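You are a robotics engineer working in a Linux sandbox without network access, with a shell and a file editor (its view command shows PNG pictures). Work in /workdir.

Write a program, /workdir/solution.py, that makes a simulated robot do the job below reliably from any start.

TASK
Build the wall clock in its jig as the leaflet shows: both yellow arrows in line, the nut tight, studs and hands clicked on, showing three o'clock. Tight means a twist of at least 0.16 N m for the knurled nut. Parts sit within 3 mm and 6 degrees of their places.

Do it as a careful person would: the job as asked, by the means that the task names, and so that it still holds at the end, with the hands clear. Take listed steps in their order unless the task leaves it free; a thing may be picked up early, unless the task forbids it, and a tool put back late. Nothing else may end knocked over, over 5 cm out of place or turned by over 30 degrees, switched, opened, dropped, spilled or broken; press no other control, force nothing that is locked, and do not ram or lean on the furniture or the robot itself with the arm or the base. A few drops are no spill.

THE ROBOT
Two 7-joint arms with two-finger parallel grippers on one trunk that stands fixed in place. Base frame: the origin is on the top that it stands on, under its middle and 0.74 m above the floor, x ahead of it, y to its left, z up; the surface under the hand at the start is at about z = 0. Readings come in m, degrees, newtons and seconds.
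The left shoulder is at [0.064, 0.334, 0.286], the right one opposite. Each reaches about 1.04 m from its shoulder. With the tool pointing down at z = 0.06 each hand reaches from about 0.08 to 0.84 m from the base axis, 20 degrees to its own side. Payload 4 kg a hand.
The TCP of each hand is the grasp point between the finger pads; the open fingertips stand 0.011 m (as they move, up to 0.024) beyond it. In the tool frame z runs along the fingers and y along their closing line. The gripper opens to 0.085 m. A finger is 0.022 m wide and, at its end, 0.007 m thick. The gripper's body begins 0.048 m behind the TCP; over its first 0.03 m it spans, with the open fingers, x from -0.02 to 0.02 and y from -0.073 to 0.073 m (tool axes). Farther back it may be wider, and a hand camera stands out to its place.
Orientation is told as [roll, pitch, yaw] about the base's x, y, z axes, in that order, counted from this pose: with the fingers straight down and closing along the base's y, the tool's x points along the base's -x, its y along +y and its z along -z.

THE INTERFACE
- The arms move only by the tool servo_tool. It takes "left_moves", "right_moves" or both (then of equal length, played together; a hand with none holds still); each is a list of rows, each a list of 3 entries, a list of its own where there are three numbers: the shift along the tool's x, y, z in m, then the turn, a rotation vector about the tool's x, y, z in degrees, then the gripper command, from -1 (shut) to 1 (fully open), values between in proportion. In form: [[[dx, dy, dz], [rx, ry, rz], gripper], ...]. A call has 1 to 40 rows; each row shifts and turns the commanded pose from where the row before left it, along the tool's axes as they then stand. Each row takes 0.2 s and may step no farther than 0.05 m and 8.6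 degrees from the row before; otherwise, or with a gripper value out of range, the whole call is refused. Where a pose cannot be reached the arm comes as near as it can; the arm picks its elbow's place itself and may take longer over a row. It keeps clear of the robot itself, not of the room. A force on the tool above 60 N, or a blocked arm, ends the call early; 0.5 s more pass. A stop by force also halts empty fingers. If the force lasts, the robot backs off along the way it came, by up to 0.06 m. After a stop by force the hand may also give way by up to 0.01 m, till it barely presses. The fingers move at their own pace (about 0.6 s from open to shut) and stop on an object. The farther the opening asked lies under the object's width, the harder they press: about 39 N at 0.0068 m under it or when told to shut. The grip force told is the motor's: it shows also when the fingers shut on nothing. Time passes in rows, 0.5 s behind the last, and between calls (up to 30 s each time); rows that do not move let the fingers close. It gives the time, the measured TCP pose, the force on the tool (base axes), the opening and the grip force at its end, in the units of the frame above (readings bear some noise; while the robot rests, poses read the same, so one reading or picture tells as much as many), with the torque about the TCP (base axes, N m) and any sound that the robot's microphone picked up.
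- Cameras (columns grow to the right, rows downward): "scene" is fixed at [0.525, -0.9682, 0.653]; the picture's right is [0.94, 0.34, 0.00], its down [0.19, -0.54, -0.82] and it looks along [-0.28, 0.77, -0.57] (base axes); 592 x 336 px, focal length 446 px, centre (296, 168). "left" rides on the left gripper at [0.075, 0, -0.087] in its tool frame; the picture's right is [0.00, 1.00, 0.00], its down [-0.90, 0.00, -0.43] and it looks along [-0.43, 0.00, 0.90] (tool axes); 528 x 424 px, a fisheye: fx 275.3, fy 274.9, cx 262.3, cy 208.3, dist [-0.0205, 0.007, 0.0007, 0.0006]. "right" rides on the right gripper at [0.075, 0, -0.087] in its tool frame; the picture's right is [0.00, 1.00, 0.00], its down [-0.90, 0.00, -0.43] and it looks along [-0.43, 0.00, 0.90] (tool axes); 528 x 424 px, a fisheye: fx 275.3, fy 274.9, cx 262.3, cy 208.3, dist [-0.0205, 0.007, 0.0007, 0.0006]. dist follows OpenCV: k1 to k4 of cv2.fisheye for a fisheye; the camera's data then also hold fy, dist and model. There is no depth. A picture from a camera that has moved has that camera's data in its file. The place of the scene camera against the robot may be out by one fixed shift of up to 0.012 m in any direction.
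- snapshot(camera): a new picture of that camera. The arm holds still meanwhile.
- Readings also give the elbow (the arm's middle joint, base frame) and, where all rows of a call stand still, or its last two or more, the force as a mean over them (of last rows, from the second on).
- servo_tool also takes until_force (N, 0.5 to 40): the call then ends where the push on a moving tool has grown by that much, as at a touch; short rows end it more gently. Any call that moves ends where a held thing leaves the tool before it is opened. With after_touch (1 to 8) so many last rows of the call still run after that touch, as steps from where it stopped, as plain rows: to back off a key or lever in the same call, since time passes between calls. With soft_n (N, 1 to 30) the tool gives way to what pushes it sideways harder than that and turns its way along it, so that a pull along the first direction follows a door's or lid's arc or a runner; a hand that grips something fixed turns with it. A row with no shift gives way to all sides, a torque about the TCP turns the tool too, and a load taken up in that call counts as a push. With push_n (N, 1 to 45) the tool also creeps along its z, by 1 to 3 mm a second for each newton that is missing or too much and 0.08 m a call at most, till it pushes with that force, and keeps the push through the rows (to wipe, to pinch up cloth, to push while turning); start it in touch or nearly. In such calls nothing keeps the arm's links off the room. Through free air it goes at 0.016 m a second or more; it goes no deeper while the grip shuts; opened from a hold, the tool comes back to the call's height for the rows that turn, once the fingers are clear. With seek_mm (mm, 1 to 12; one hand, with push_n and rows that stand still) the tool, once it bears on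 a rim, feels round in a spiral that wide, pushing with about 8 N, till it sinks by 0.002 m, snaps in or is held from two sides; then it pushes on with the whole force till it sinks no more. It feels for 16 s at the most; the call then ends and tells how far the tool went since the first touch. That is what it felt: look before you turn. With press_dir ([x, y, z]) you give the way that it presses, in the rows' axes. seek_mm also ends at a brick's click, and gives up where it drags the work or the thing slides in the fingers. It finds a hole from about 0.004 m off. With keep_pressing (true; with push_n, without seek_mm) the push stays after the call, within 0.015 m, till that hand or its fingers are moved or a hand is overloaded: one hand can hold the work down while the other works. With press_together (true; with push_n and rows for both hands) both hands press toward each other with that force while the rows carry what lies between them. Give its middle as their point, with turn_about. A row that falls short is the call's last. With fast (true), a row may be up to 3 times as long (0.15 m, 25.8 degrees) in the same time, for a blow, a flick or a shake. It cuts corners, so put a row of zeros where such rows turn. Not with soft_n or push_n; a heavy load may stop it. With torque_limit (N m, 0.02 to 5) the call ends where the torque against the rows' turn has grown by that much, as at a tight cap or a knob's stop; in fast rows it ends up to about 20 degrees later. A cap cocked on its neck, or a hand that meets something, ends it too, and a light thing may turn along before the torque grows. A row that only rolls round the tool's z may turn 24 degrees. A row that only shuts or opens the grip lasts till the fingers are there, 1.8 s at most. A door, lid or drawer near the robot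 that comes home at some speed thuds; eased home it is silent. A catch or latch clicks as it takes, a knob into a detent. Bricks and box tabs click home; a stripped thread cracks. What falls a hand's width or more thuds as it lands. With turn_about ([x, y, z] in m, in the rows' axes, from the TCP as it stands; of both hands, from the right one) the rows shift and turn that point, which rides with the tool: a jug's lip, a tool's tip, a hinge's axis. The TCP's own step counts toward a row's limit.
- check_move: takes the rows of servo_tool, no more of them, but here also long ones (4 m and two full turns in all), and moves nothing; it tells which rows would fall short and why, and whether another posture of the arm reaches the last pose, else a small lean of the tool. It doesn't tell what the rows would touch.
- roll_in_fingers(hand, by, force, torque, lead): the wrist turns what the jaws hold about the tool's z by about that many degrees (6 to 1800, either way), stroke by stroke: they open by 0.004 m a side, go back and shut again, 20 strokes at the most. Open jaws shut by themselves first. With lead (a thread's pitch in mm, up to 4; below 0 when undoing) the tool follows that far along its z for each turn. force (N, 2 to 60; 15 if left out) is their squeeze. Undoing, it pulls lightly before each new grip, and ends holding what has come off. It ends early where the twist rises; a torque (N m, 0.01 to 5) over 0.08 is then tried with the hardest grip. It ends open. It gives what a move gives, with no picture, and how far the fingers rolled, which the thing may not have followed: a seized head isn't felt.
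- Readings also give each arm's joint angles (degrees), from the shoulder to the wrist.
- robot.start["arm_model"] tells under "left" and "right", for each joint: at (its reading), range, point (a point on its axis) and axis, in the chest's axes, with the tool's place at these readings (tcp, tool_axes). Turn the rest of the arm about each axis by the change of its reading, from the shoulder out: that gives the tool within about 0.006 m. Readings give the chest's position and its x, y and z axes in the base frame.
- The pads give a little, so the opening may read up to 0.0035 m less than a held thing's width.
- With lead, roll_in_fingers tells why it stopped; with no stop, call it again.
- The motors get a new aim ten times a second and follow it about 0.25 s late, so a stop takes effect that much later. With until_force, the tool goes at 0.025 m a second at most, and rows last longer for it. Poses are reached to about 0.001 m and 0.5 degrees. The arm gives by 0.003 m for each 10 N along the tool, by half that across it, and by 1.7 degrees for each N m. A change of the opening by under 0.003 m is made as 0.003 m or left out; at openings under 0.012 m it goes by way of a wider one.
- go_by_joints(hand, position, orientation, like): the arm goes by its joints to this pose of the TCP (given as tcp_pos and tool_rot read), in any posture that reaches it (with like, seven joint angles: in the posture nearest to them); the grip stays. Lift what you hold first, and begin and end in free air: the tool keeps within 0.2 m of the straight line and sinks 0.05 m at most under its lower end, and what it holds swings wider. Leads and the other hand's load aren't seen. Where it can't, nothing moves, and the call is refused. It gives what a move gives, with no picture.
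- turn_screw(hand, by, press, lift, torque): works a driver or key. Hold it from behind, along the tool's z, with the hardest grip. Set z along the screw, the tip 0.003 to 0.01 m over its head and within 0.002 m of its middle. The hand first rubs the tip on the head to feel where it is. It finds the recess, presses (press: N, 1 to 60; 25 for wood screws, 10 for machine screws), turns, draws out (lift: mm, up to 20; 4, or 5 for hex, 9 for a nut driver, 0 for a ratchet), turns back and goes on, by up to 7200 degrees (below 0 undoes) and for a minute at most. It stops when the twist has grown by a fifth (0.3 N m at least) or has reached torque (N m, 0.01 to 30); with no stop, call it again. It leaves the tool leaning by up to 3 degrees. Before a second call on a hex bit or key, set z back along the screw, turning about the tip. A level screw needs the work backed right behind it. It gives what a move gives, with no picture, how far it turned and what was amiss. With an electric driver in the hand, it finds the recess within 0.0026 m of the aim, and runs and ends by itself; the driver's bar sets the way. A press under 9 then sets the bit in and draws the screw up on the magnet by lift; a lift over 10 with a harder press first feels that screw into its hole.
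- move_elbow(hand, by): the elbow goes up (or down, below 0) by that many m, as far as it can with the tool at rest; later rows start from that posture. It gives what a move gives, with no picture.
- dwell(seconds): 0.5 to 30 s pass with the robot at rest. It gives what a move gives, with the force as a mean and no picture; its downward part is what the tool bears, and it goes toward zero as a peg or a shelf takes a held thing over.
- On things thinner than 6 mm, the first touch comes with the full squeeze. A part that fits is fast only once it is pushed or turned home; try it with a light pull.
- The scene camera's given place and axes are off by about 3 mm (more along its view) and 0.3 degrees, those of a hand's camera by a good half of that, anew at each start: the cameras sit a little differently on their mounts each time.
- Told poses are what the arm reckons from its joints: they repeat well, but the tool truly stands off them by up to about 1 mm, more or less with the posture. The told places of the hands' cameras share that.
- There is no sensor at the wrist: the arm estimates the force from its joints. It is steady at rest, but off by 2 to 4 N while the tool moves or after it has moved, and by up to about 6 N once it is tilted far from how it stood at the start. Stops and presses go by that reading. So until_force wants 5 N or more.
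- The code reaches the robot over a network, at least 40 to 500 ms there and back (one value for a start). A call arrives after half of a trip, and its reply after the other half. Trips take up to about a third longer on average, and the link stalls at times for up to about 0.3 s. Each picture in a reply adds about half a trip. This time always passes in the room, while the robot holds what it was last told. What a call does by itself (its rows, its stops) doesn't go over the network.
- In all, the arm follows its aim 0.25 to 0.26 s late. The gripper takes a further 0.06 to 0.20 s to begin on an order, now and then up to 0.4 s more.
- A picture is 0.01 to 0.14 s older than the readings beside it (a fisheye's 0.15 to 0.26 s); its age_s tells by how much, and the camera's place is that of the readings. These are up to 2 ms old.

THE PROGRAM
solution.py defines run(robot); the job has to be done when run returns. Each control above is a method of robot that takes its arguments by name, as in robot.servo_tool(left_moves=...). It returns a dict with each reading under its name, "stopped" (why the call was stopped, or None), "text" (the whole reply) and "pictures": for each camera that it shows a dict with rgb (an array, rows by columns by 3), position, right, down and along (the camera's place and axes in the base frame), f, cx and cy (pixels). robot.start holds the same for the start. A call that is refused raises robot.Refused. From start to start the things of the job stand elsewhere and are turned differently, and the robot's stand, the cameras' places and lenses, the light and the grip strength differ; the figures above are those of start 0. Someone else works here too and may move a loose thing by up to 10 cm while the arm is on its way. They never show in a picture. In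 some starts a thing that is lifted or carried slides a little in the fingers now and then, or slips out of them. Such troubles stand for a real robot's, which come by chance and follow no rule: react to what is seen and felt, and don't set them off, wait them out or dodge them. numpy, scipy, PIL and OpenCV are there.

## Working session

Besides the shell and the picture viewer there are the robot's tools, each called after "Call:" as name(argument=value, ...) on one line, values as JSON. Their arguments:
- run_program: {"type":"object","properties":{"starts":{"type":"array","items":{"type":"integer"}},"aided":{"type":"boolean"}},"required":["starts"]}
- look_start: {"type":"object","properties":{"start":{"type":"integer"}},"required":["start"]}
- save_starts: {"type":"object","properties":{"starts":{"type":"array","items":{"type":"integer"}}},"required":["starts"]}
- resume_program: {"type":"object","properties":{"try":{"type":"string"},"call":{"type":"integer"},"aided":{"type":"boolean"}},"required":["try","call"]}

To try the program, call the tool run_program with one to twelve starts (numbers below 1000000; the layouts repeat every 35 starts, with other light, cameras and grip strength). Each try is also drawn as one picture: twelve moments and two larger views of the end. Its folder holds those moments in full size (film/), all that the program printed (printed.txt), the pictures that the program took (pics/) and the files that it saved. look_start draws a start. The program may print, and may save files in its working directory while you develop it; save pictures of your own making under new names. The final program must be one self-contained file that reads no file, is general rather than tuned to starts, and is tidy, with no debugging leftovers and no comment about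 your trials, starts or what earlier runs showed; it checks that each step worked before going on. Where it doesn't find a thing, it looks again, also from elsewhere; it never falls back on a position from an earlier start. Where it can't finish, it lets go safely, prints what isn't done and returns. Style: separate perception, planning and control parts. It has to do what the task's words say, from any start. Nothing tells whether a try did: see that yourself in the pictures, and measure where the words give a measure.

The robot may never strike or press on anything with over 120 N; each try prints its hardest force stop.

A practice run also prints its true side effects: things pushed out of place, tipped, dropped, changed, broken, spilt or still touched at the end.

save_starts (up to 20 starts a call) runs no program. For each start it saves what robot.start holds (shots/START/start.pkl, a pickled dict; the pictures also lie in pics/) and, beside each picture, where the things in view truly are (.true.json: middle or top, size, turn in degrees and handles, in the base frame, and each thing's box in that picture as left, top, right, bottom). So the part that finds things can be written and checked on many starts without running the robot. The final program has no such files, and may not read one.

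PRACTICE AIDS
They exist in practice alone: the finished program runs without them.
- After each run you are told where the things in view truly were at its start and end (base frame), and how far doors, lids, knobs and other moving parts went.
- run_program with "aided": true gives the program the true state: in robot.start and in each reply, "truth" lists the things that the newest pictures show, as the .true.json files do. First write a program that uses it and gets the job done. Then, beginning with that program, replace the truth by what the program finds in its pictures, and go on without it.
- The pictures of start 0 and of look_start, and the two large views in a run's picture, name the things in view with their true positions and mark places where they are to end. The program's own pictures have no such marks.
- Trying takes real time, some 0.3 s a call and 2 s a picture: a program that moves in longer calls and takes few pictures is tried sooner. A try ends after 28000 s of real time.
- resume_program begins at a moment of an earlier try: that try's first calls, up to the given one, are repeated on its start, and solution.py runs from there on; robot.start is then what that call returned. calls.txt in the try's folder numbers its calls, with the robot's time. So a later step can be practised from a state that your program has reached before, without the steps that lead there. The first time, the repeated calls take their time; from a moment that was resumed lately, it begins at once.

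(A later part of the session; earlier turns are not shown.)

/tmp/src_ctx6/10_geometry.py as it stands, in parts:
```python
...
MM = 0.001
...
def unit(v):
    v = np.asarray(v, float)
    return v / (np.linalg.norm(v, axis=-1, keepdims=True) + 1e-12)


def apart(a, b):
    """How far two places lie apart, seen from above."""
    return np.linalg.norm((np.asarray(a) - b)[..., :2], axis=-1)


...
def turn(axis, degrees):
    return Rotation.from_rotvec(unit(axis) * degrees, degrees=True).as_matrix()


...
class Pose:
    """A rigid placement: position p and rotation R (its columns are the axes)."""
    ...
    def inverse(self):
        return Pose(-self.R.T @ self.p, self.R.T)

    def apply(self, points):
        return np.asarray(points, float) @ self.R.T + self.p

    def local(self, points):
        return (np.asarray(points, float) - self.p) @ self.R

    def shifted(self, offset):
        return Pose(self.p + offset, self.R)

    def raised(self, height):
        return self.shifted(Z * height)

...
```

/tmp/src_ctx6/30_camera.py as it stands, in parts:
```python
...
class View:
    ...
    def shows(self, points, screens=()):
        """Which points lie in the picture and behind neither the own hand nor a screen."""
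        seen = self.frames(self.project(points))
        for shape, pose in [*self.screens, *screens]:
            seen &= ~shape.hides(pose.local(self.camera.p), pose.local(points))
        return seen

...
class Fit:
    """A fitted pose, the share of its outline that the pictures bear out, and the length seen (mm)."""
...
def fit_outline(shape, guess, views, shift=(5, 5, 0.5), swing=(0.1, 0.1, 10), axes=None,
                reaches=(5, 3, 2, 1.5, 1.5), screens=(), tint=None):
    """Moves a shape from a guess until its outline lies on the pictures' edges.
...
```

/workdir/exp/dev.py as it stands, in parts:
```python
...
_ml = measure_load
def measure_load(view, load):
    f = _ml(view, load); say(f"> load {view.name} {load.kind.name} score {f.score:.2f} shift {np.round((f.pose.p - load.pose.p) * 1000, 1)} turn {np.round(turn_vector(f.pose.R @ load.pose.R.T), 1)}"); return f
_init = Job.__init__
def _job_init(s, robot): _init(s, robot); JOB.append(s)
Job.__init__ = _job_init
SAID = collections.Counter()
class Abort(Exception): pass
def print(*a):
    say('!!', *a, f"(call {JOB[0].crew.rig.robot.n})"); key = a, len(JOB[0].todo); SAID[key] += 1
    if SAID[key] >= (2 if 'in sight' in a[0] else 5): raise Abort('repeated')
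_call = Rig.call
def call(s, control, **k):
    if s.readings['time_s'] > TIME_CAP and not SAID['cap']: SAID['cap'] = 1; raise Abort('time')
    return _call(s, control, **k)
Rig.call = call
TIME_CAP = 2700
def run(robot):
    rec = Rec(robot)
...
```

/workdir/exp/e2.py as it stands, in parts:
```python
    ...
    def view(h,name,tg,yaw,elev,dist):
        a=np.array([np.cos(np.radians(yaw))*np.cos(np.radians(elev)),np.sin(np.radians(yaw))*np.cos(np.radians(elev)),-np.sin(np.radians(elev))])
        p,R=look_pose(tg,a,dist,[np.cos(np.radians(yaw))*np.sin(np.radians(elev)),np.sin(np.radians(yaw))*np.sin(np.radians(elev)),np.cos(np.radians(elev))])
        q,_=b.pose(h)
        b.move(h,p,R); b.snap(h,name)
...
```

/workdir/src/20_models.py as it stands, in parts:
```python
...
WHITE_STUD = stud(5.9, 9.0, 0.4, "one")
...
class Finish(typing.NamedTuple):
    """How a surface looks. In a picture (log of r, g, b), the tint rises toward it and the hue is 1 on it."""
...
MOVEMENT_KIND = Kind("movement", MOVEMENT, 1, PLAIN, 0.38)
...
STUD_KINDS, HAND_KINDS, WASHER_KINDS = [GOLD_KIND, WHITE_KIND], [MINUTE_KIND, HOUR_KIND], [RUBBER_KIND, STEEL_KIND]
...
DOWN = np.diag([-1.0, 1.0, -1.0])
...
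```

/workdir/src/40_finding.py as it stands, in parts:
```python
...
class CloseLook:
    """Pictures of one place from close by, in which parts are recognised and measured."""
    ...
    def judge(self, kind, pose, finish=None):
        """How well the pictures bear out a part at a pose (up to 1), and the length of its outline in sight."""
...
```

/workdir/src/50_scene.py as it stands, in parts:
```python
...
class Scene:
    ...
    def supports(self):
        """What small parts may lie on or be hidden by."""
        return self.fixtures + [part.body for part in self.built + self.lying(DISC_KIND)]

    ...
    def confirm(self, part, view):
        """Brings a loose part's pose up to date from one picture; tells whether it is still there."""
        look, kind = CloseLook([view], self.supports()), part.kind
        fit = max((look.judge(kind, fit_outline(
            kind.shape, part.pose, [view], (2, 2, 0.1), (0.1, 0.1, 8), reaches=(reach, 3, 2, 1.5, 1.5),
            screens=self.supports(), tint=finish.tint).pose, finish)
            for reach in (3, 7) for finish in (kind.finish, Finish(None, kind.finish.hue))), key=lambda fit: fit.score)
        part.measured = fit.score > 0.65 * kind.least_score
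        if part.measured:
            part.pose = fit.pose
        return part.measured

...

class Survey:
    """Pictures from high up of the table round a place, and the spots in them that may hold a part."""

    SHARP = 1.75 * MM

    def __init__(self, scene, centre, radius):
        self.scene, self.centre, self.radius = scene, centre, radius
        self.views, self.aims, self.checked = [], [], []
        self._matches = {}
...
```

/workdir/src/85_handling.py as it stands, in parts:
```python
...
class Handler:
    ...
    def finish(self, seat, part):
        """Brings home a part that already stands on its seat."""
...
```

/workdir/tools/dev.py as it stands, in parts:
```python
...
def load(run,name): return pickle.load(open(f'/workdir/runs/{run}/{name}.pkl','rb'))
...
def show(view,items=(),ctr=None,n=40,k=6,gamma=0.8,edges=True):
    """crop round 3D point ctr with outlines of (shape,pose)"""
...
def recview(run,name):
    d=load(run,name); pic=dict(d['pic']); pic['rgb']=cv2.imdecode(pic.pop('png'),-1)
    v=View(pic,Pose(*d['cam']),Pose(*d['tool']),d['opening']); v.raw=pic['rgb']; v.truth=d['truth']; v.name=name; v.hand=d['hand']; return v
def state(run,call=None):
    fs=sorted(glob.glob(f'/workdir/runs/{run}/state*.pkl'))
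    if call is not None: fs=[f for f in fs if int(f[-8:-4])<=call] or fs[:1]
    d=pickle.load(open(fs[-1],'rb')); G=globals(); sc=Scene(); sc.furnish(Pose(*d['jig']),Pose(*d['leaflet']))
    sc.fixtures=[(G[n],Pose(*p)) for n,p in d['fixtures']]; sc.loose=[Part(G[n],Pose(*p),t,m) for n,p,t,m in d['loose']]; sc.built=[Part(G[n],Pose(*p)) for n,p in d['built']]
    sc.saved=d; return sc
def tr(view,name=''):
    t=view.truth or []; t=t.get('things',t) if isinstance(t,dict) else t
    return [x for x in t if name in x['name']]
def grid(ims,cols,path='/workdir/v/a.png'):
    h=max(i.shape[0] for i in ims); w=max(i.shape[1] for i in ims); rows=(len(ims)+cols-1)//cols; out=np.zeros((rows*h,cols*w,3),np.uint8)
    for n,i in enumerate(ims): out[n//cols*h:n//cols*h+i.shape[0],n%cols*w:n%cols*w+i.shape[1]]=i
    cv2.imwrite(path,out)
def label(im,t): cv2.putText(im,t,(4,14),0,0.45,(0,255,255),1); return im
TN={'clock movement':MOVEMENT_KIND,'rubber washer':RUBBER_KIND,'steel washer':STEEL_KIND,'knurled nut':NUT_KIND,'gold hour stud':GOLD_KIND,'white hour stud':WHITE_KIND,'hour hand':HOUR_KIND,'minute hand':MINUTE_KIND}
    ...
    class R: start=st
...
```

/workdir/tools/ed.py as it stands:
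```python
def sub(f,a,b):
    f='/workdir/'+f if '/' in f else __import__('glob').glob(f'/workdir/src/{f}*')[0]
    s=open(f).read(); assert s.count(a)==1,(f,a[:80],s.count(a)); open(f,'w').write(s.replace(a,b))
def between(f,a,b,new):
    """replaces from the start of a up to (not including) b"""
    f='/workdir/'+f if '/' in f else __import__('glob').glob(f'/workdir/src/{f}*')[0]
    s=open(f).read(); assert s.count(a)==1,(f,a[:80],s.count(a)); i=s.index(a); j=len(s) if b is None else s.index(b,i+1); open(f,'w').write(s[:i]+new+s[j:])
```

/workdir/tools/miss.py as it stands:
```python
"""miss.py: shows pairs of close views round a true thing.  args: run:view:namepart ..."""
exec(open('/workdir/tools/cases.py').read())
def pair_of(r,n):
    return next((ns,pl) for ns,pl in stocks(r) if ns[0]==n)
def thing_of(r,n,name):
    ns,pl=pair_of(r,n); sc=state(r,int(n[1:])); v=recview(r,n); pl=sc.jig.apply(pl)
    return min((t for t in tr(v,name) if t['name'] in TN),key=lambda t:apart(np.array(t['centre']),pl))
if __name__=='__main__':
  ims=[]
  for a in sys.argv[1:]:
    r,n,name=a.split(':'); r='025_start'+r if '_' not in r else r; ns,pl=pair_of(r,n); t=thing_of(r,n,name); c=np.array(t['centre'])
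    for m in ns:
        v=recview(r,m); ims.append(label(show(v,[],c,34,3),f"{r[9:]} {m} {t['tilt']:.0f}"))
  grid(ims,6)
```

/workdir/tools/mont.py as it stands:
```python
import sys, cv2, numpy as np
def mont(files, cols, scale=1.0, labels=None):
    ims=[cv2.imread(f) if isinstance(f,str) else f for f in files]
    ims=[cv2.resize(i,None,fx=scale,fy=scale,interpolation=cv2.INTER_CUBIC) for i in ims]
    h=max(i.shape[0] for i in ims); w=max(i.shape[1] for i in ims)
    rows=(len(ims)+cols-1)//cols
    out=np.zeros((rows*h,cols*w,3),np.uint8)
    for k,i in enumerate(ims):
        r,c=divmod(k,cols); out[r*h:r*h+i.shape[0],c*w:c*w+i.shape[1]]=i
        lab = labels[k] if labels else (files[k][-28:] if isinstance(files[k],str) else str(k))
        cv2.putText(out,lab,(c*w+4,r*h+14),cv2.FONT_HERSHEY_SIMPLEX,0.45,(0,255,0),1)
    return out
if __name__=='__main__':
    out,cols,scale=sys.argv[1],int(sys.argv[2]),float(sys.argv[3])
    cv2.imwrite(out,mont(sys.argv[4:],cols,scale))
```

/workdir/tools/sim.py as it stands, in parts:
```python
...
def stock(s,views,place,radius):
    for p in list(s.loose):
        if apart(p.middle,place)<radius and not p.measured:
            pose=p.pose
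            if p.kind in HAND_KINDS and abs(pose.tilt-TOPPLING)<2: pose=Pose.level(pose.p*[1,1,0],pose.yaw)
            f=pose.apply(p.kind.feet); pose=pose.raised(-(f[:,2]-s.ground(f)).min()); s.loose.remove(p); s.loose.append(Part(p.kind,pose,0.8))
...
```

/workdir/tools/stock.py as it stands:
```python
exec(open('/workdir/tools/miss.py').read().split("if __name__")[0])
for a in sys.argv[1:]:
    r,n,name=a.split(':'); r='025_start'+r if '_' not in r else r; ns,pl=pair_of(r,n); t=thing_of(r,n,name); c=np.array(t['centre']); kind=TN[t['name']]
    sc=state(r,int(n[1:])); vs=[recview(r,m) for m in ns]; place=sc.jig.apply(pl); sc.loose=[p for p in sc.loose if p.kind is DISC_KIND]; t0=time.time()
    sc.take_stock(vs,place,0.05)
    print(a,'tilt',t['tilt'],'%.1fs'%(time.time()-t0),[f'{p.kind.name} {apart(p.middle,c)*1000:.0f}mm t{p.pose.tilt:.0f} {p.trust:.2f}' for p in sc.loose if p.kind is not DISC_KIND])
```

```bash
cd /workdir; sed -n '205,226p;368,381p' runs/025_start16/log.txt | grep -v "^ " | cut -c1-220; echo; sed -n '385,440p' runs/025_start23/log.txt | grep -v "dwell\|snapshot" | cut -c1-230; echo; sed -n '300,335p' runs/025_start6/log.txt | grep -v "^ " | cut -c1-200
```

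```text
> stock ['v0186', 'v0189'] at [-422.9 -282.5   12.4]:  cpu 3.4
> inventory movement:1 minute hand:1 hour hand:1 knurled nut:1 rubber washer:1 steel washer:1 gold stud:4 white stud:8 disc:1 fixtures 4 cpu 94.3
> move white stud@[ -4.  -99.    8.7] tilt 30 yaw -52.7 tr 0.42 -> rest 0 left cost 1.6 slant 18 spare 6.0 w 11.8
> confirm v0195 False white stud@[ -4.  -99.    8.7] tilt 30 yaw -52.7 tr 0.42 cpu 0.1
!! Setback: the white stud isn't where it was. (call 195)
> stock ['v0323', 'v0326'] at [-513.4  154.8   12. ]:  cpu 0.8
> move white stud@[109.3  27.7   6. ] tilt 90 yaw 81.7 tr 0.40 -> rest None right cost 2.3 slant 90 spare 6.0 w 11.8
> confirm v0333 False white stud@[109.3  27.7   6. ] tilt 90 yaw 81.7 tr 0.40 cpu 0.1
!! Setback: the white stud isn't where it was. (call 333)

  #324 servo_tool {} t=670.8 l n=3 p=[ 322.9 -128.3   76.9] r=[-0.2, 12.1, 45.0] F=[-0.8, -2.1, -3.4] w=0.0562 g=24.0 q=[ 30  50 -40  90  25  48  60] 
  #325 servo_tool {'until_force': 6.0} t=672.4 l n=6 p=[ 323.1 -128.6   75.8] r=[-0.1, 11.9, 45.0] F=[-1.3, -1.6, -0.8] w=0.0562 g=23.8 q=[ 30  50 -40  89  25  48  60] stopped in row 4 (left hand): the force on the tool changed by
     TEXT stopped in row 4 (left hand): the force on the tool changed by as much as was asked; the commanded pose now lies on the row's line, as far along as the tool got
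  #326 servo_tool {} t=673.7 l n=3 p=[ 323.7 -129.6   77.2] r=[0.3, 11.7, 45.4] F=[-2.5, -0.3, -2.1] w=0.0562 g=23.8 q=[ 31  50 -40  89  24  49  60] 
  #327 servo_tool {'until_force': 6.0} t=675.3 l n=6 p=[ 323.5 -129.6   75.8] r=[0.0, 11.8, 45.2] F=[-1.5, -0.1, 0.1] w=0.0562 g=23.4 q=[ 31  50 -40  89  25  48  60] stopped in row 4 (left hand): the force on the tool changed by a
     TEXT stopped in row 4 (left hand): the force on the tool changed by as much as was asked; the commanded pose now lies on the row's line, as far along as the tool got
  #328 servo_tool {} t=676.7 l n=3 p=[ 323.3 -128.9   77.9] r=[0.3, 11.7, 45.4] F=[0.5, -1.6, -2.5] w=0.0562 g=23.4 q=[ 31  50 -40  89  24  48  60] 
  #329 servo_tool {'until_force': 6.0} t=678.3 l n=6 p=[ 323.3 -129.3   75.9] r=[0.1, 11.5, 45.5] F=[0.4, -1.7, -0.9] w=0.0562 g=23.8 q=[ 31  50 -40  89  25  48  60] stopped in row 4 (left hand): the force on the tool changed by a
     TEXT stopped in row 4 (left hand): the force on the tool changed by as much as was asked; the commanded pose now lies on the row's line, as far along as the tool got
  #330 servo_tool {} t=679.7 l n=3 p=[ 323.7 -128.9   78.3] r=[0.4, 12.1, 45.1] F=[-1.9, -5.4, -2.9] w=0.0562 g=24.1 q=[ 30  50 -40  89  24  49  61] 
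  #331 servo_tool {'until_force': 6.0} t=681.4 l n=7 p=[ 323.3 -129.1   75.9] r=[0.2, 11.9, 45.1] F=[-0.4, -1.6, -1.1] w=0.0562 g=23.5 q=[ 30  50 -40  89  25  48  60] stopped in row 5 (left hand): the force on the tool changed by 
     TEXT stopped in row 5 (left hand): the force on the tool changed by as much as was asked; the commanded pose now lies on the row's line, as far along as the tool got
  #332 servo_tool {} t=682.4 l n=1 p=[ 322.6 -129.5  104.9] r=[0.2, 11.9, 45.1] F=[1.6, -1.1, -2.0] w=0.0562 g=23.4 q=[ 30  48 -42  88  23  52  61] 
> load v0334 movement score 0.30 shift [-0.3 -0.2  0.1] turn [ 0.2 -1.8 -0.1]
  #335 servo_tool {} t=686.2 l n=3 p=[ 324.1 -129.2   81.4] r=[0.2, 11.9, 45.1] F=[1.7, -1.1, -0.9] w=0.0562 g=24.1 q=[ 30  50 -40  89  24  49  61] 
  #336 servo_tool {'until_force': 6.0} t=688.0 l n=8 p=[ 324.  -129.4   75.8] r=[0.2, 11.9, 45.1] F=[2.5, -0.5, 0.6] w=0.0562 g=23.9 q=[ 31  50 -40  89  25  48  60] stopped in row 6 (left hand): the force on the tool changed by as
     TEXT stopped in row 6 (left hand): the force on the tool changed by as much as was asked; the commanded pose now lies on the row's line, as far along as the tool got
  #337 servo_tool {} t=689.4 l n=3 p=[ 322.9 -129.9   77.6] r=[0.2, 11.9, 45.1] F=[2.4, -1.2, -1.3] w=0.0562 g=23.6 q=[ 31  50 -40  89  24  48  60] 
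  #338 servo_tool {'until_force': 6.0} t=690.7 l n=6 p=[ 323.  -129.5   75.6] r=[0.2, 11.9, 45.1] F=[2.0, -0.6, -0.1] w=0.0562 g=24.2 q=[ 31  50 -40  89  24  48  60] stopped in row 3 (left hand): the force on the tool changed by a
     TEXT stopped in row 3 (left hand): the force on the tool changed by as much as was asked; the commanded pose now lies on the row's line, as far along as the tool got
  #339 servo_tool {} t=692.1 l n=3 p=[ 323.3 -129.    77.4] r=[0.2, 12.0, 45.1] F=[0.9, -1.6, -0.8] w=0.0562 g=24.2 q=[ 30  50 -40  89  24  48  61] 
  #340 servo_tool {'until_force': 6.0} t=693.7 l n=6 p=[ 323.7 -129.2   75.8] r=[0.2, 12.0, 45.1] F=[0.8, -1.3, 0.7] w=0.0562 g=23.3 q=[ 30  50 -40  89  24  48  61] stopped in row 4 (left hand): the force on the tool changed by as
     TEXT stopped in row 4 (left hand): the force on the tool changed by as much as was asked; the commanded pose now lies on the row's line, as far along as the tool got
  #341 servo_tool {} t=695.0 l n=3 p=[ 323.1 -128.5   77.7] r=[-0.2, 11.8, 45.0] F=[2.1, -3.9, -2.0] w=0.0562 g=24.1 q=[ 30  50 -40  89  25  48  60] 
  #342 servo_tool {'until_force': 6.0} t=696.7 l n=6 p=[ 323.  -128.5   75.7] r=[0.0, 11.8, 45.0] F=[1.8, -1.2, -0.4] w=0.0562 g=23.7 q=[ 31  50 -40  89  25  48  60] stopped in row 5 (left hand): the force on the tool changed by a
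     TEXT stopped in row 5 (left hand): the force on the tool changed by as much as was asked; the commanded pose now lies on the row's line, as far along as the tool got
  #343 servo_tool {} t=698.0 l n=3 p=[ 323.7 -129.6   78.1] r=[0.1, 11.8, 45.0] F=[0.9, -0.8, -0.9] w=0.0562 g=23.7 q=[ 31  50 -40  89  24  48  60] 
  #344 servo_tool {'until_force': 6.0} t=699.7 l n=6 p=[ 324.  -129.4   75.7] r=[0.0, 11.7, 45.0] F=[1.8, 0.0, 0.1] w=0.0562 g=23.8 q=[ 31  50 -40  89  25  48  60] stopped in row 4 (left hand): the force on the tool changed by as 
     TEXT stopped in row 4 (left hand): the force on the tool changed by as much as was asked; the commanded pose now lies on the row's line, as far along as the tool got
  #345 servo_tool {} t=701.2 l n=3 p=[ 322.6 -129.4   77.5] r=[0.4, 11.6, 45.5] F=[3.0, 0.6, -1.8] w=0.0562 g=24.8 q=[ 31  50 -40  89  24  49  60] 
  #346 servo_tool {'until_force': 6.0} t=702.8 l n=6 p=[ 322.9 -130.    76. ] r=[0.2, 11.6, 45.4] F=[2.3, 1.1, 0.0] w=0.0562 g=23.4 q=[ 31  50 -40  89  25  48  60] stopped in row 4 (left hand): the force on the tool changed by as 
     TEXT stopped in row 4 (left hand): the force on the tool changed by as much as was asked; the commanded pose now lies on the row's line, as far along as the tool got
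  #347 servo_tool {} t=704.2 l n=3 p=[ 323.4 -128.4   78. ] r=[0.2, 11.9, 45.2] F=[-0.3, -2.3, -1.6] w=0.0562 g=23.6 q=[ 30  50 -40  89  24  48  60] 
  #348 servo_tool {'until_force': 6.0} t=705.8 l n=7 p=[ 323.2 -128.6   75.7] r=[0.1, 11.9, 45.1] F=[-0.4, -1.3, -0.2] w=0.0562 g=23.9 q=[ 30  50 -40  89  25  48  60] stopped in row 5 (left hand): the force on the tool changed by 
     TEXT stopped in row 5 (left hand): the force on the tool changed by as much as was asked; the commanded pose now lies on the row's line, as far along as the tool got
  #349 servo_tool {} t=707.0 l n=1 p=[ 324.7 -127.9  105.1] r=[0.0, 11.7, 45.1] F=[-1.0, 0.5, -2.7] w=0.0562 g=23.7 q=[ 30  48 -41  88  23  52  61] 
!! Setback: the movement doesn't go onto its seat. (call 349)
  #350 servo_tool {} t=708.1 l n=2 p=[ 324.6 -127.9  135.3] r=[0.0, 11.8, 45.1] F=[0.0, 0.6, -1.8] w=0.0562 g=23.8 q=[ 29  46 -43  86  22  56  62] 
  #351 go_by_joints {} t=711.7 l n=0 p=[ 104.3 -218.7   63.3] r=[0.2, 11.7, 0.3] F=[1.2, -0.4, -2.3] w=0.0562 g=23.8 q=[ 79  48   0  80 -14  54 109] 
  #352 servo_tool {} t=712.7 l n=1 p=[ 105.1 -219.    38.1] r=[0.1, 11.7, -0.3] F=[0.2, 0.0, -0.4] w=0.0562 g=23.6 q=[ 78  51  -1  81 -14  51 110] 
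  #353 servo_tool {'until_force': 5.0} t=714.8 l n=14 p=[ 105.  -219.3   35.7] r=[0.1, 11.7, -0.3] F=[-0.1, 0.1, 0.4] w=0.0562 g=23.9 q=[ 78  51  -1  81 -14  51 110] stopped in row 7 (left hand): the force on the tool changed by a
     TEXT stopped in row 7 (left hand): the force on the tool changed by as much as was asked; the commanded pose now lies on the row's line, as far along as the tool got
  #354 servo_tool {} t=716.0 l n=1 p=[ 105.  -219.4   35.7] r=[0.1, 11.7, -0.3] F=[-0.1, -0.2, 0.1] w=0.0675 g=0.0 q=[ 78  51  -1  81 -14  51 110] 
  #355 servo_tool {} t=717.3 l n=3 p=[ 109.3 -219.1   81. ] r=[0.0, 11.7, -0.2] F=[-0.1, 1.1, -1.8] w=0.0675 g=0.1 q=[ 78  47  -2  80 -12  56 109] 
== movement t=717 call 355
  #356 servo_tool {} t=719.3 l n=5 p=[ 179.5 -159.4  115.4] r=[-0.3, 20.2, -0.3] F=[-1.5, 0.1, -0.2] w=0.0675 g=0.1 q=[ 62  43  -5  84 -17  63 123] 
  #359 servo_tool {} t=722.5 l n=4 p=[ 180.3 -279.1  114.2] r=[0.2, 20.3, -0.1] F=[-0.1, 1.3, -1.8] w=0.0675 g=0.0 q=[ 68  58  -5  52 -15  78 114] 
> stock ['v0358', 'v0361'] at [-211.9   84.8   14.3]: movement@[-217.4   90.6   -1.3] tilt 0 yaw -45.2 tr 0.68 cpu 1.8
> search movement missing 0 spared 0
> move movement@[-217.4   90.6   -1.3] tilt 0 yaw -45.2 tr 0.68 -> movement left cost 1.4 slant 12 spare 6.0 w 55.6

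> stock ['v0267', 'v0270'] at [ 63.8 -38.4  13. ]: white stud@[ 44.9 -86.5   9.1] tilt 180 yaw -19.9 tr 0.39; white stud@[ 63.3 -33.6  11.2] tilt 90 yaw -94.9 tr 0.53 cpu 2.8
> search white stud missing 1 spared 1
== movement t=667 call 270
> move movement@[-147.7  148.5   -1.2] tilt 0 yaw -58.1 tr 0.55 -> movement left cost 1.6 slant 0 spare 6.0 w 55.6
> confirm v0276 False movement@[-147.7  148.5   -1.2] tilt 0 yaw -58.1 tr 0.55 cpu 0.1
!! Setback: the movement isn't where it was. (call 276)
== movement t=691 call 277
> stock ['v0280', 'v0283'] at [-142.9  140.8    7.4]: movement@[-203.5  122.1   -1.2] tilt 0 yaw -28.9 tr 0.62 cpu 1.9
> search movement missing 0 spared 0
> move movement@[-203.5  122.1   -1.2] tilt 0 yaw -28.9 tr 0.62 -> movement left cost 0.7 slant 0 spare 6.0 w 55.6
> confirm v0287 True movement@[-202.8  121.7   -1.2] tilt 0 yaw -28.9 tr 0.62 cpu 0.1
```

```bash
cd /workdir; grep -n "^== movement" runs/025_start23/log.txt | head -3; awk '/^== movement/{f=1} f' runs/025_start23/log.txt | grep -v "dwell\|snapshot\|TEXT" | head -22 | cut -c1-190; cat > /tmp/v.py <<'EOF'
exec(open('/workdir/tools/dev.py').read())
ims=[]
import os
fs=sorted(glob.glob('runs/025_start23/v0[23]*.pkl')); ns=[os.path.basename(f)[:5] for f in fs]; ns=[n for n in ns if 280<=int(n[1:])<=335][-4:]
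for n in ns:
    v=recview('025_start23',n); ims.append(label(show(v,k=1),n))
v=recview('025_start16','v0333'); sc=state('025_start16',0); ims.append(label(show(v,[(WHITE_STUD,Pose(sc.jig.apply([.1093,.0277,.006]),sc.jig.R@turn(Z,81.7)@turn(Y,90)))],k=1),'16 v0333'))
v=recview('025_start16','v0195'); ims.append(label(show(v,k=1),'16 v0195'))
grid(ims,3)
EOF
python3 /tmp/v.py
```

```text
311:== movement t=583 call 272
327:== movement t=600 call 282
431:== movement t=717 call 355
== movement t=583 call 272
> move movement@[-216.8  106.3   -1.2] tilt 0 yaw 75.2 tr 0.56 -> movement left cost 1.7 slant 0 spare 6.0 w 55.6
  #273 servo_tool {} t=586.1 l n=1 p=[ 255.2 -197.4  122.5] r=[0.1, -0.1, 85.1] F=[-0.3, 1.3, -2.5] w=0.0675 g=0.1 q=[ 54  48 -29  76  24  63   8] 
  #274 servo_tool {} t=590.5 l n=18 p=[  95.4 -208.4   70.9] r=[-0.1, 0.2, -149.4] F=[2.0, -0.5, -1.7] w=0.0675 g=0.1 q=[  88   45    4   85   -3   50 -114] 
> confirm v0276 True movement@[-216.7  106.2   -1.3] tilt 0 yaw 74.9 tr 0.56 cpu 0.1
  #277 servo_tool {} t=593.6 l n=2 p=[  94.7 -207.9   38.2] r=[-0.2, 0.1, -150.0] F=[0.6, -0.6, -2.0] w=0.0675 g=0.0 q=[  88   48    3   86   -3   46 -114] 
  #278 servo_tool {'until_force': 8.0} t=595.2 l n=4 p=[  94.7 -208.2   27. ] r=[-0.2, 0.1, -150.0] F=[1.4, -0.2, -1.6] w=0.0675 g=0.1 q=[  88   49    3   86   -4   45 -113] 
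  #279 servo_tool {} t=596.5 l n=1 p=[  94.8 -208.1   26.9] r=[-0.2, 0.1, -150.0] F=[1.6, -0.1, -1.3] w=0.0562 g=24.0 q=[  88   49    3   86   -4   45 -113] 
  #280 servo_tool {} t=598.0 l n=2 p=[  95.2 -207.8   77.4] r=[-0.1, 0.1, -150.0] F=[-1.3, -0.4, -2.2] w=0.0374 g=0.1 q=[  88   45    4   84   -3   51 -114] stopped in row 2 (left hand): the
!! Setback: the left arm didn't get through: stopped in row 2 (left hand): the held thing left the tool; the commanded pose is now the measured one. (call 280)
  #281 servo_tool {} t=599.0 l n=2 p=[  95.7 -208.3   89.3] r=[-0.1, 0.1, -150.0] F=[0.2, 2.0, -1.5] w=0.0374 g=0.0 q=[  88   44    4   84   -3   53 -114] stopped in row 1 (left hand): the h
  #282 servo_tool {} t=600.3 l n=1 p=[  95.7 -208.4   89.2] r=[-0.1, 0.1, -150.0] F=[0.2, 1.7, -1.2] w=0.0 g=18.9 q=[  88   44    4   84   -3   53 -114] 
== movement t=600 call 282
  #283 servo_tool {} t=605.6 l n=19 p=[ 157.5 -189.   131.5] r=[0.0, -0.2, 74.8] F=[0.6, 1.0, -1.2] w=0.0 g=19.3 q=[ 62  43 -32  83  24  61   7] 
  #286 servo_tool {} t=608.9 l n=4 p=[  40.4 -157.8  131.3] r=[0.0, 0.0, 74.9] F=[0.1, -0.2, -1.6] w=0.0 g=19.8 q=[ 73  39 -32  92  24  56  -7] 
> stock ['v0285', 'v0288'] at [-213.8  114.2   13.5]: movement@[-216.6  101.9   -1.3] tilt 0 yaw 77.0 tr 0.62 cpu 2.5
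> search movement missing 0 spared 0
> move movement@[-216.6  101.9   -1.3] tilt 0 yaw 77.0 tr 0.62 -> movement left cost 2.8 slant 12 spare 6.0 w 55.6
  #289 servo_tool {} t=614.8 l n=1 p=[  41.1 -157.8  131.2] r=[0.1, 0.1, 74.9] F=[0.7, -0.2, -0.9] w=0.0683 g=0.1 q=[ 72  39 -32  92  23  56  -7] 
  #290 go_by_joints {} t=619.1 l n=0 p=[114.8 151.3 627. ] r=[3.7, 28.8, 115.4] F=[0.8, 1.8, -1.8] w=0.0679 g=0.0 q=[ 72 -25   0  68   0 108  -7] 
  #291 go_by_joints {} t=623.9 l n=0 p=[  93.6 -204.6   72.8] r=[-0.2, 12.3, 122.4] F=[-0.3, -0.8, -2.4] w=0.0679 g=0.0 q=[ 90  40   0  98  12  32 -42] 
> confirm v0293 True movement@[-216.4  101.8   -1.3] tilt 0 yaw 76.6 tr 0.62 cpu 0.1
```

View /workdir/v/a.png

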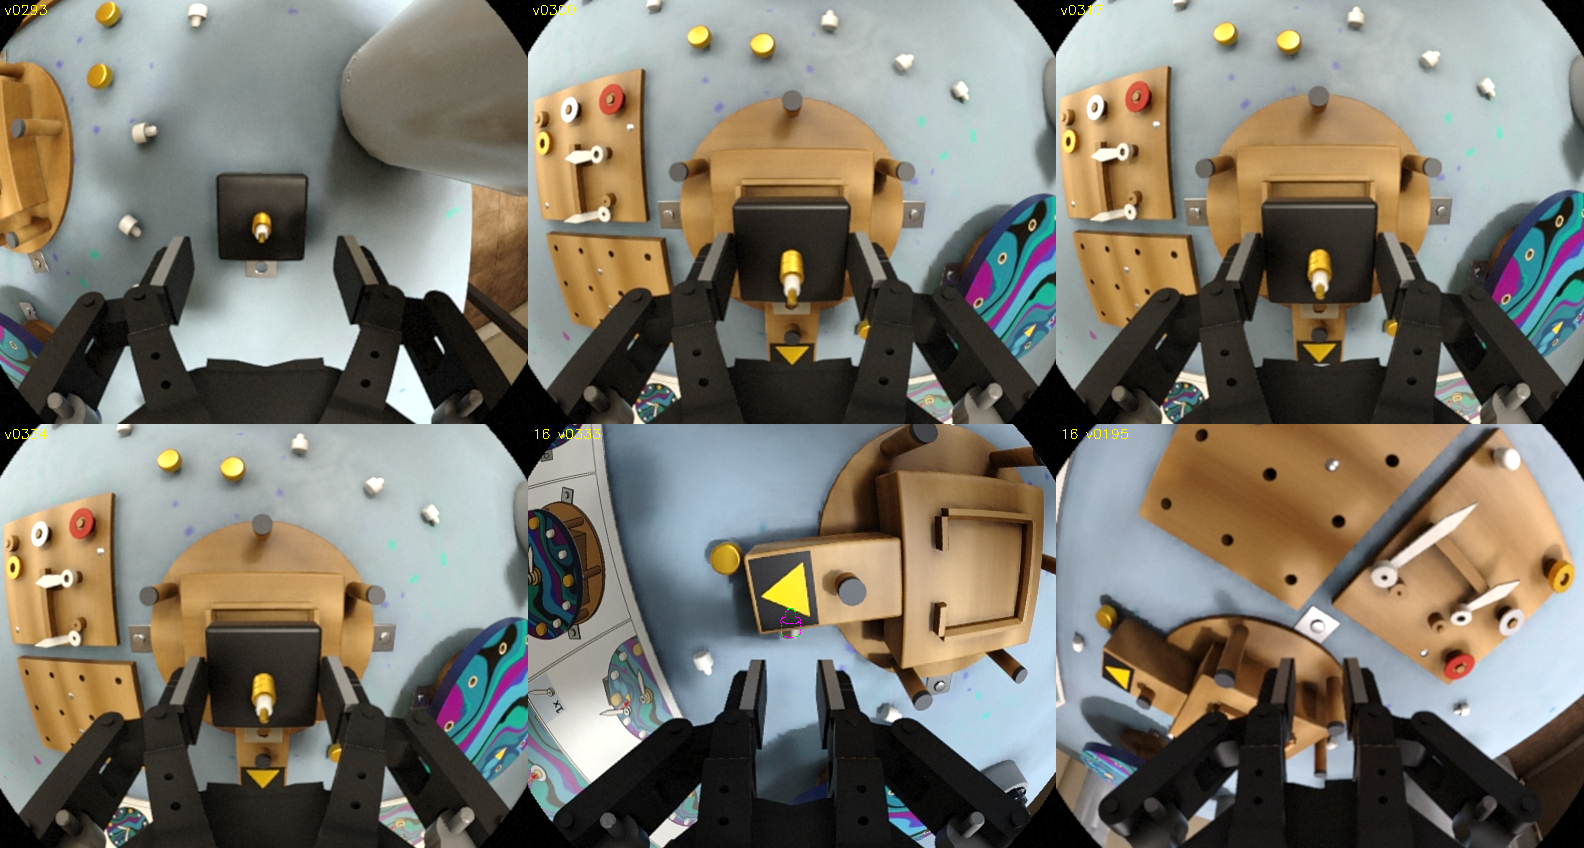

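```bash
cd /workdir; cat > /tmp/v.py <<'EOF'
exec(open('/workdir/tools/dev.py').read())
import re
for d in sorted(glob.glob('runs/025_start*')):
    r=d[5:]; L=open(d+'/log.txt').read().split('\n'); last=None; out=[]
    for i,l in enumerate(L):
        m=re.match(r'> confirm (v\d+) True ([a-z ]+)@',l)
        if m: last=(m[1],m[2],i)
        m=re.match(r'> load (v\d+) ([a-z ]+) score (\S+) shift (\[.*?\])',l)
        if m and last:
            v0=recview(r,last[0]); v=recview(r,m[1]); kn=[k for k in TN if TN[k].name==m[2]][0]
            g=[x for x in L[last[2]:i] if re.search(r"n=1 p=.* g=(\d\d|[4-9])",x)]
            p=re.search(r'p=\[(.*?)\] r=\[(.*?)\]',g[0]); T=Pose(np.array(p[1].split(),float)*MM,Rotation.from_euler('xyz',eval(p[2]),degrees=True).as_matrix()@DOWN)
            a=[t for t in tr(v0,kn) if apart(np.array(t['centre']),T.p)<0.04]; b=[t for t in tr(v,kn) if apart(np.array(t['centre']),v.tool.p)<0.04 and t['centre'][2]>0.06]
            if a and b:
                a=min(a,key=lambda t:apart(np.array(t['centre']),T.p)); dd=(v.tool.local(np.array(b[0]['centre']))-T.local(np.array(a['centre'])))*1000
                out.append(f"{m[2][:6]} {np.round(dd,1)} t{b[0]['tilt']:.0f} s{m[3]}"+('' if np.abs(dd[[0,2]]).max()<1.5 else ' <<< '+m[1]+m[4]))
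            last=None
    print(r[9:],' | '.join(o for o in out if '<<<' in o),len(out))
EOF
python3 /tmp/v.py; cat /tmp/cands?.log; python3 -c "
import pickle; print(len(pickle.load(open('/tmp/cands0.pkl','rb'))))"; grep -c "left the tool" runs/025*/log.txt | tr '\n' ' '
```

```text
0 steel  [-2.1  2.9 -0.9] t7 s0.72 <<< v0508[-1.3 -0.   0. ] 3
1 moveme [1.2 0.6 2.3] t4 s0.48 <<< v0296[-0.3 -0.2  0.7] 3
12 gold s [ 0.1 -0.4  1.5] t0 s0.46 <<< v0636[ 0.9 -0.   0.1] 8
13  0
16  4
18  6
2  2
23 moveme [-2.5  0.2  7.4] t4 s0.37 <<< v0300[ 1.2 -0.1  0.1] 3
3  0
6  4
7 moveme [-0.8 -0.6  4.3] t0 s0.23 <<< v0249[0.5 0.  0.3] 4
9  5
289
289
16
runs/025_start0/log.txt:2 runs/025_start1/log.txt:0 runs/025_start12/log.txt:5 runs/025_start13/log.txt:0 runs/025_start16/log.txt:0 runs/025_start18/log.txt:0 runs/025_start2/log.txt:0 runs/025_start23/log.txt:10 runs/025_start3/log.txt:0 runs/025_start6/log.txt:0 runs/025_start7/log.txt:0 runs/025_start9/log.txt:0 
```

```bash
cd /workdir; cat > /tmp/e4.py <<'EOF'
exec(open('/workdir/tools/ed.py').read())
between('50','def measure_load(view, load):','class Survey:','''def measure_load(view, load):
    """A held part's pose in the tool frame, as it shows between the fingers; it may have slid down in them."""
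    look, kind = CloseLook([view], []), load.kind
    swing = (6, 4, 3) if kind in WASHER_KINDS else (0.4, 2.5, 3)

    def option(slide, reach):
        guess = (view.tool @ load.pose).raised(-slide * MM)
        pose = fit_outline(kind.shape, guess, [view], (2, 0.4, 0.3 + 0.1 * slide), swing, view.tool.R,
                           (reach, 3, 2, 1.5, 1.5), tint=kind.finish.tint).pose
        fit = Fit(view.tool.inverse() @ pose, look.judge(kind, pose, Finish(kind.finish.tint)).score)
        return fit.score * np.exp(-(apart(pose.p, guess.p) / (6 * MM)) ** 2) * (0.85 if slide else 1.0), fit

    slides = () if kind in WASHER_KINDS else np.arange(2, min(10, kind.shape.high[2] / MM - 1), 2)
    return max([option(0, 3), option(0, 7), *(option(slide, 3) for slide in slides)], key=lambda entry: entry[0])[1]


''')
sub('50','''        """Brings a loose part's pose up to date from one picture; tells whether it is still there."""
        look, kind = CloseLook([view], self.supports()), part.kind
''','''        """Brings a loose part's pose up to date from one picture; tells whether it may still be there."""
        look, kind = CloseLook([view], self.supports()), part.kind
        points = part.pose.apply(kind.shape.points)
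        if view.shows(points + unit(view.camera.p - points) * 4 * MM, self.supports()).mean() < 0.55:
            return True
''')
EOF
python3 /tmp/e4.py; cat > tools/loads2.py <<'EOF'
exec(open('/workdir/tools/dev.py').read())
import re
class L: pass
for d in sorted(glob.glob(f'runs/{sys.argv[1]}_start*')):
    r=d[5:]; Ls=open(d+'/log.txt').read().split('\n'); last=None; out=[]
    for i,l in enumerate(Ls):
        m=re.match(r'> confirm (v\d+) True ([a-z ]+)@\[(.*?)\] tilt (\d+) yaw (\S+)',l)
        if m: last=(m[1],m[2],i,np.array(m[3].split(),float)*MM,float(m[4]),float(m[5]))
        m=re.match(r'> load (v\d+) ([a-z ]+) score (\S+) shift (\[.*?\])',l)
        if m and last:
            sc=state(r,0); v=recview(r,m[1]); kn=[k for k in TN if TN[k].name==m[2]][0]; kind=TN[kn]
            g=[x for x in Ls[last[2]:i] if re.search(r"n=1 p=.* g=(\d\d|[4-9])",x)]
            p=re.search(r'p=\[(.*?)\] r=\[(.*?)\]',g[0]); T=Pose(np.array(p[1].split(),float)*MM,Rotation.from_euler('xyz',eval(p[2]),degrees=True).as_matrix()@DOWN)
            P=Pose(sc.jig.apply(last[3]),sc.jig.R@turn(Z,last[5])@turn(Y,last[4])); ld=L(); ld.kind=kind; ld.pose=T.inverse()@P
            c=ld.pose.apply(kind.middle); ld.pose=ld.pose.shifted(-c[1]*Y) if kind.spins or kind is MOVEMENT_KIND else ld.pose
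            b=[t for t in tr(v,kn) if apart(np.array(t['centre']),v.tool.p)<0.04 and t['centre'][2]>0.06]
            f=measure_load(v,ld); s=np.round((f.pose.p-ld.pose.p)*1000,1); e=''
            if b: e=np.round(v.tool.R.T@((v.tool@f.pose).apply((kind.shape.low+kind.shape.high)/2)-np.array(b[0]['centre']))*1000,1)[[0,2]]
            out.append(f"{m[2][:4]} {f.score:.2f} d{s[[0,2]]} e{e}"); last=None
    print(r[9:],' | '.join(out))
EOF
OMP_NUM_THREADS=1 python3 tools/loads2.py 025
```

```text
0 move 0.64 d[-0.3  0. ] e[-1.9  0.7] | rubb 0.68 d[-0.6  0. ] e[-0.5  1.2] | stee 0.72 d[-1.2  0. ] e[ 0.5 -0.5]
1 move 0.11 d[0.1 0.2] e[-1.4 -0.9] | rubb 0.70 d[-0.6  0. ] e[-1.3  0.9] | stee 0.56 d[0.4 0. ] e[0.2 0.4]
12 move 0.08 d[-1.3  1.9] e[-0.9  2. ] | rubb 0.66 d[-0.4  0. ] e[-0.4  1.1] | stee 0.69 d[-0.1  0. ] e[-0.1 -0.2] | knur 0.63 d[-0.1  0.1] e[-0.7  0. ] | gold 0.48 d[1.1 0.1] e[ 0.4 -0.9] | gold 0.40 d[-0.7  0.1] e[-0.9  1.3] | gold 0.48 d[0.1 0.1] e[-0.2  0.5] | gold 0.46 d[-0.1  0. ] e[-0.1  0.4]
13 
16 move 0.58 d[-1.8  1. ] e[-3.2  2.4] | rubb 0.69 d[-0.3  0.1] e[-1.3  1.2] | stee 0.60 d[-1.8  0. ] e[-0.9  0.7] | knur 0.50 d[0.  0.1] e[-0.2 -0.1]
18 move 0.56 d[-0.6  0.1] e[-1.5  1.1] | rubb 0.66 d[-0.7  0.1] e[-0.4  0.8] | stee 0.60 d[-0.5  0.1] e[-1.5  0.5] | knur 0.47 d[-0.3  0.1] e[0.1 0.5] | gold 0.57 d[-0. -0.] e[-0.7  0.4] | gold 0.56 d[ 0.1 -0. ] e[-0.3  1. ] | gold 0.41 d[-0.6  0.1] e
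2 move 0.07 d[-0.3  0. ] e[-1.9  1.2] | rubb 0.67 d[-0.1  0.1] e[-0.3  0.6]
23 move 0.66 d[-0.9  7.1] e[-0.8  1.1] | move 0.07 d[-0.4  0.1] e[-1.3  1. ] | rubb 0.68 d[-0.1  0.1] e[-0.1  0.7]
3 
6 move 0.64 d[-0.1 -0.1] e[-0.9  0.9] | rubb 0.69 d[-0.5  0.1] e[-0.6  0. ] | stee 0.58 d[-0.3  0. ] e[-0.4 -0.4] | knur 0.58 d[0.2 0.1] e[-0.3  0.1]
7 move 0.67 d[-0.5  4.2] e[-1.7  1.3] | rubb 0.69 d[0.  0.1] e[ 0.5 -0.1] | stee 0.55 d[0.4 0.1] e[-0.3 -0.4] | knur 0.64 d[-0.2  0.1] e[-0.4  0.2]
9 move 0.64 d[-0.2 -0. ] e[-1.2  1. ] | rubb 0.62 d[-0.4  0. ] e[0.1 0.3] | stee 0.74 d[-0.5  0.1] e[-1.  -0.1] | knur 0.58 d[-0.4  0.1] e[-1.5  0.4] | gold 0.32 d[-0.3 -0. ] e[-1.1  0.8]
```

```bash
cd /workdir
cat tools/sim.py; sleep 420; cat /tmp/cands?.log; python3 -c "
import pickle; print(len(pickle.load(open('/tmp/cands0.pkl','rb'))))"
```

```text
"""sim.py RUNINDEX...: the job on a kinematic stand-in with ideal perception (scenes of run 021)"""
exec(open('/workdir/tools/data.py').read())
for f in sorted(glob.glob('/workdir/src/[7-9]*.py')): exec(compile(open(f).read(),f,'exec'))
out={**pickle.load(open('/tmp/t10_0.pkl','rb')),**pickle.load(open('/tmp/t10_1.pkl','rb'))}; KK={k.name:k for k in KN.values()}
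class Fake:
    class Refused(Exception): pass
    def __init__(s,st):
        s.start=start(st); s.d=dict(s.start); s.c={h:Chain(s.start,h) for h in('left','right')}
        s.q={h:np.array(s.start[h+'_joint angles']) for h in s.c}; s.n=0; s.rolls=0
    def rep(s,**k):
        s.n+=1
        for h in s.c:
            T=s.c[h].forward(s.q[h])[0]; s.d[h+'_tcp_pos']=T.p.tolist(); s.d[h+'_tool_rot']=Rotation.from_matrix(T.R@DOWN).as_euler('xyz',degrees=True).round(1).tolist(); s.d[h+'_joint angles']=s.q[h].tolist()
        return {**s.d,'text':'snap','stopped':None,**k}
    def servo_tool(s,**kw):
        for h in s.c:
            rows=kw.get(h+'_moves')
            if not rows: continue
            T=s.c[h].forward(s.q[h])[0]
            for d,r,g in rows:
                assert np.linalg.norm(d)<=0.05 and np.linalg.norm(r)<=(24 if r[0]==r[1]==0 else 8.6) and len(rows)<=40,(d,r,len(rows))
                T=T@Pose(d,Rotation.from_rotvec(r,degrees=True).as_matrix()); s.d[h+'_width']=(g+1)/2*0.085
                q=s.c[h].track(s.q[h],T)
                if q is not None: s.q[h]=q
        s.d['time_s']+=0.9+0.2*len(kw.get('left_moves') or kw.get('right_moves'))
        return s.rep()
    def go_by_joints(s,hand,position,orientation,like):
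        s.d['time_s']+=max(2.6,np.abs(s.q[hand]-like).max()/20); s.q[hand]=np.array(like); return s.rep()
    def roll_in_fingers(s,**k): s.rolls+=1; s.d['time_s']+=30; return s.rep(stopped='twist' if s.rolls>5 else None)
    def __getattr__(s,n): s.d['time_s']+=1; return lambda **k: s.rep()
Arm.holds=lambda s,w:True; Arm.is_laden=True
def stock(s,views,place,radius):
    for p in list(s.loose):
        if apart(p.middle,place)<radius and not p.measured:
            pose=p.pose
            if p.kind in HAND_KINDS and abs(pose.tilt-TOPPLING)<2: pose=Pose.level(pose.p*[1,1,0],pose.yaw)
            f=pose.apply(p.kind.feet); pose=pose.raised(-(f[:,2]-s.ground(f)).min()); s.loose.remove(p); s.loose.append(Part(p.kind,pose,0.8))
Scene.take_stock=stock; Scene.confirm=lambda s,p,v:True; Scene.refit_clock=lambda s,*a:True; Scene.find_on_seat=lambda s,k,p,v:Fit(p,1)
measure_load=lambda v,l:Fit(l.pose,1); measure_disc=lambda v,p,*a:Fit(p,1)
fit_outline=lambda sh,g,*a,**k:Fit(g.raised(max(0,.052-g.p[2])),1)
Finder._search=lambda *a:None
_co=Handler.carry_out
def co(s,t):
    g=t.goal; J=s.scene.jig
    if os.environ.get('V'): print(' ',t.part.kind.name,'at',np.round(J.local(t.part.middle)*1000),'tilt %.0f'%t.part.pose.tilt,'->',g.name if isinstance(g,Seat) else f'rest {g.tilt}',t.arm.hand,'cost %.1f slant %.0f spare %.1f'%(t.cost,t.grasp.slant,t.grasp.spare*1000),flush=True)
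    _co(s,t)
Handler.carry_out=co
import os
for i in sys.argv[1:]:
    r='021_start'+i; d,sc0=scene_of(r); f=Fake(int(i)); job=Job(f); sc=job.scene; sc.__dict__.update(sc0.__dict__); t=time.time()
    sc.fixtures.append((PEDESTAL,Pose(sc.loose[0].pose.p*[1,1,0])))
    sc.loose+=[Part(KK[n],Pose(p,Rr),tr) for n,p,Rr,tr in out[r][0] if n!='disc']
    job.todo=[s for n,s in enumerate(job.todo) if sum(x.kind is s.kind for x in job.todo[:n])<len(sc.lying(s.kind))]
    job.finder.find_jig=job.finder.take_inventory=lambda:True
    try: job.prepare(); job.build()
    except Setback as e: print('giving up',e)
    job.withdraw(); print(i,'todo',[s.name for s in job.todo],'sim %.0f s, calls %d, cpu %.0f'%(f.d['time_s'],f.n,time.time()-t),flush=True)
289
289
102
```

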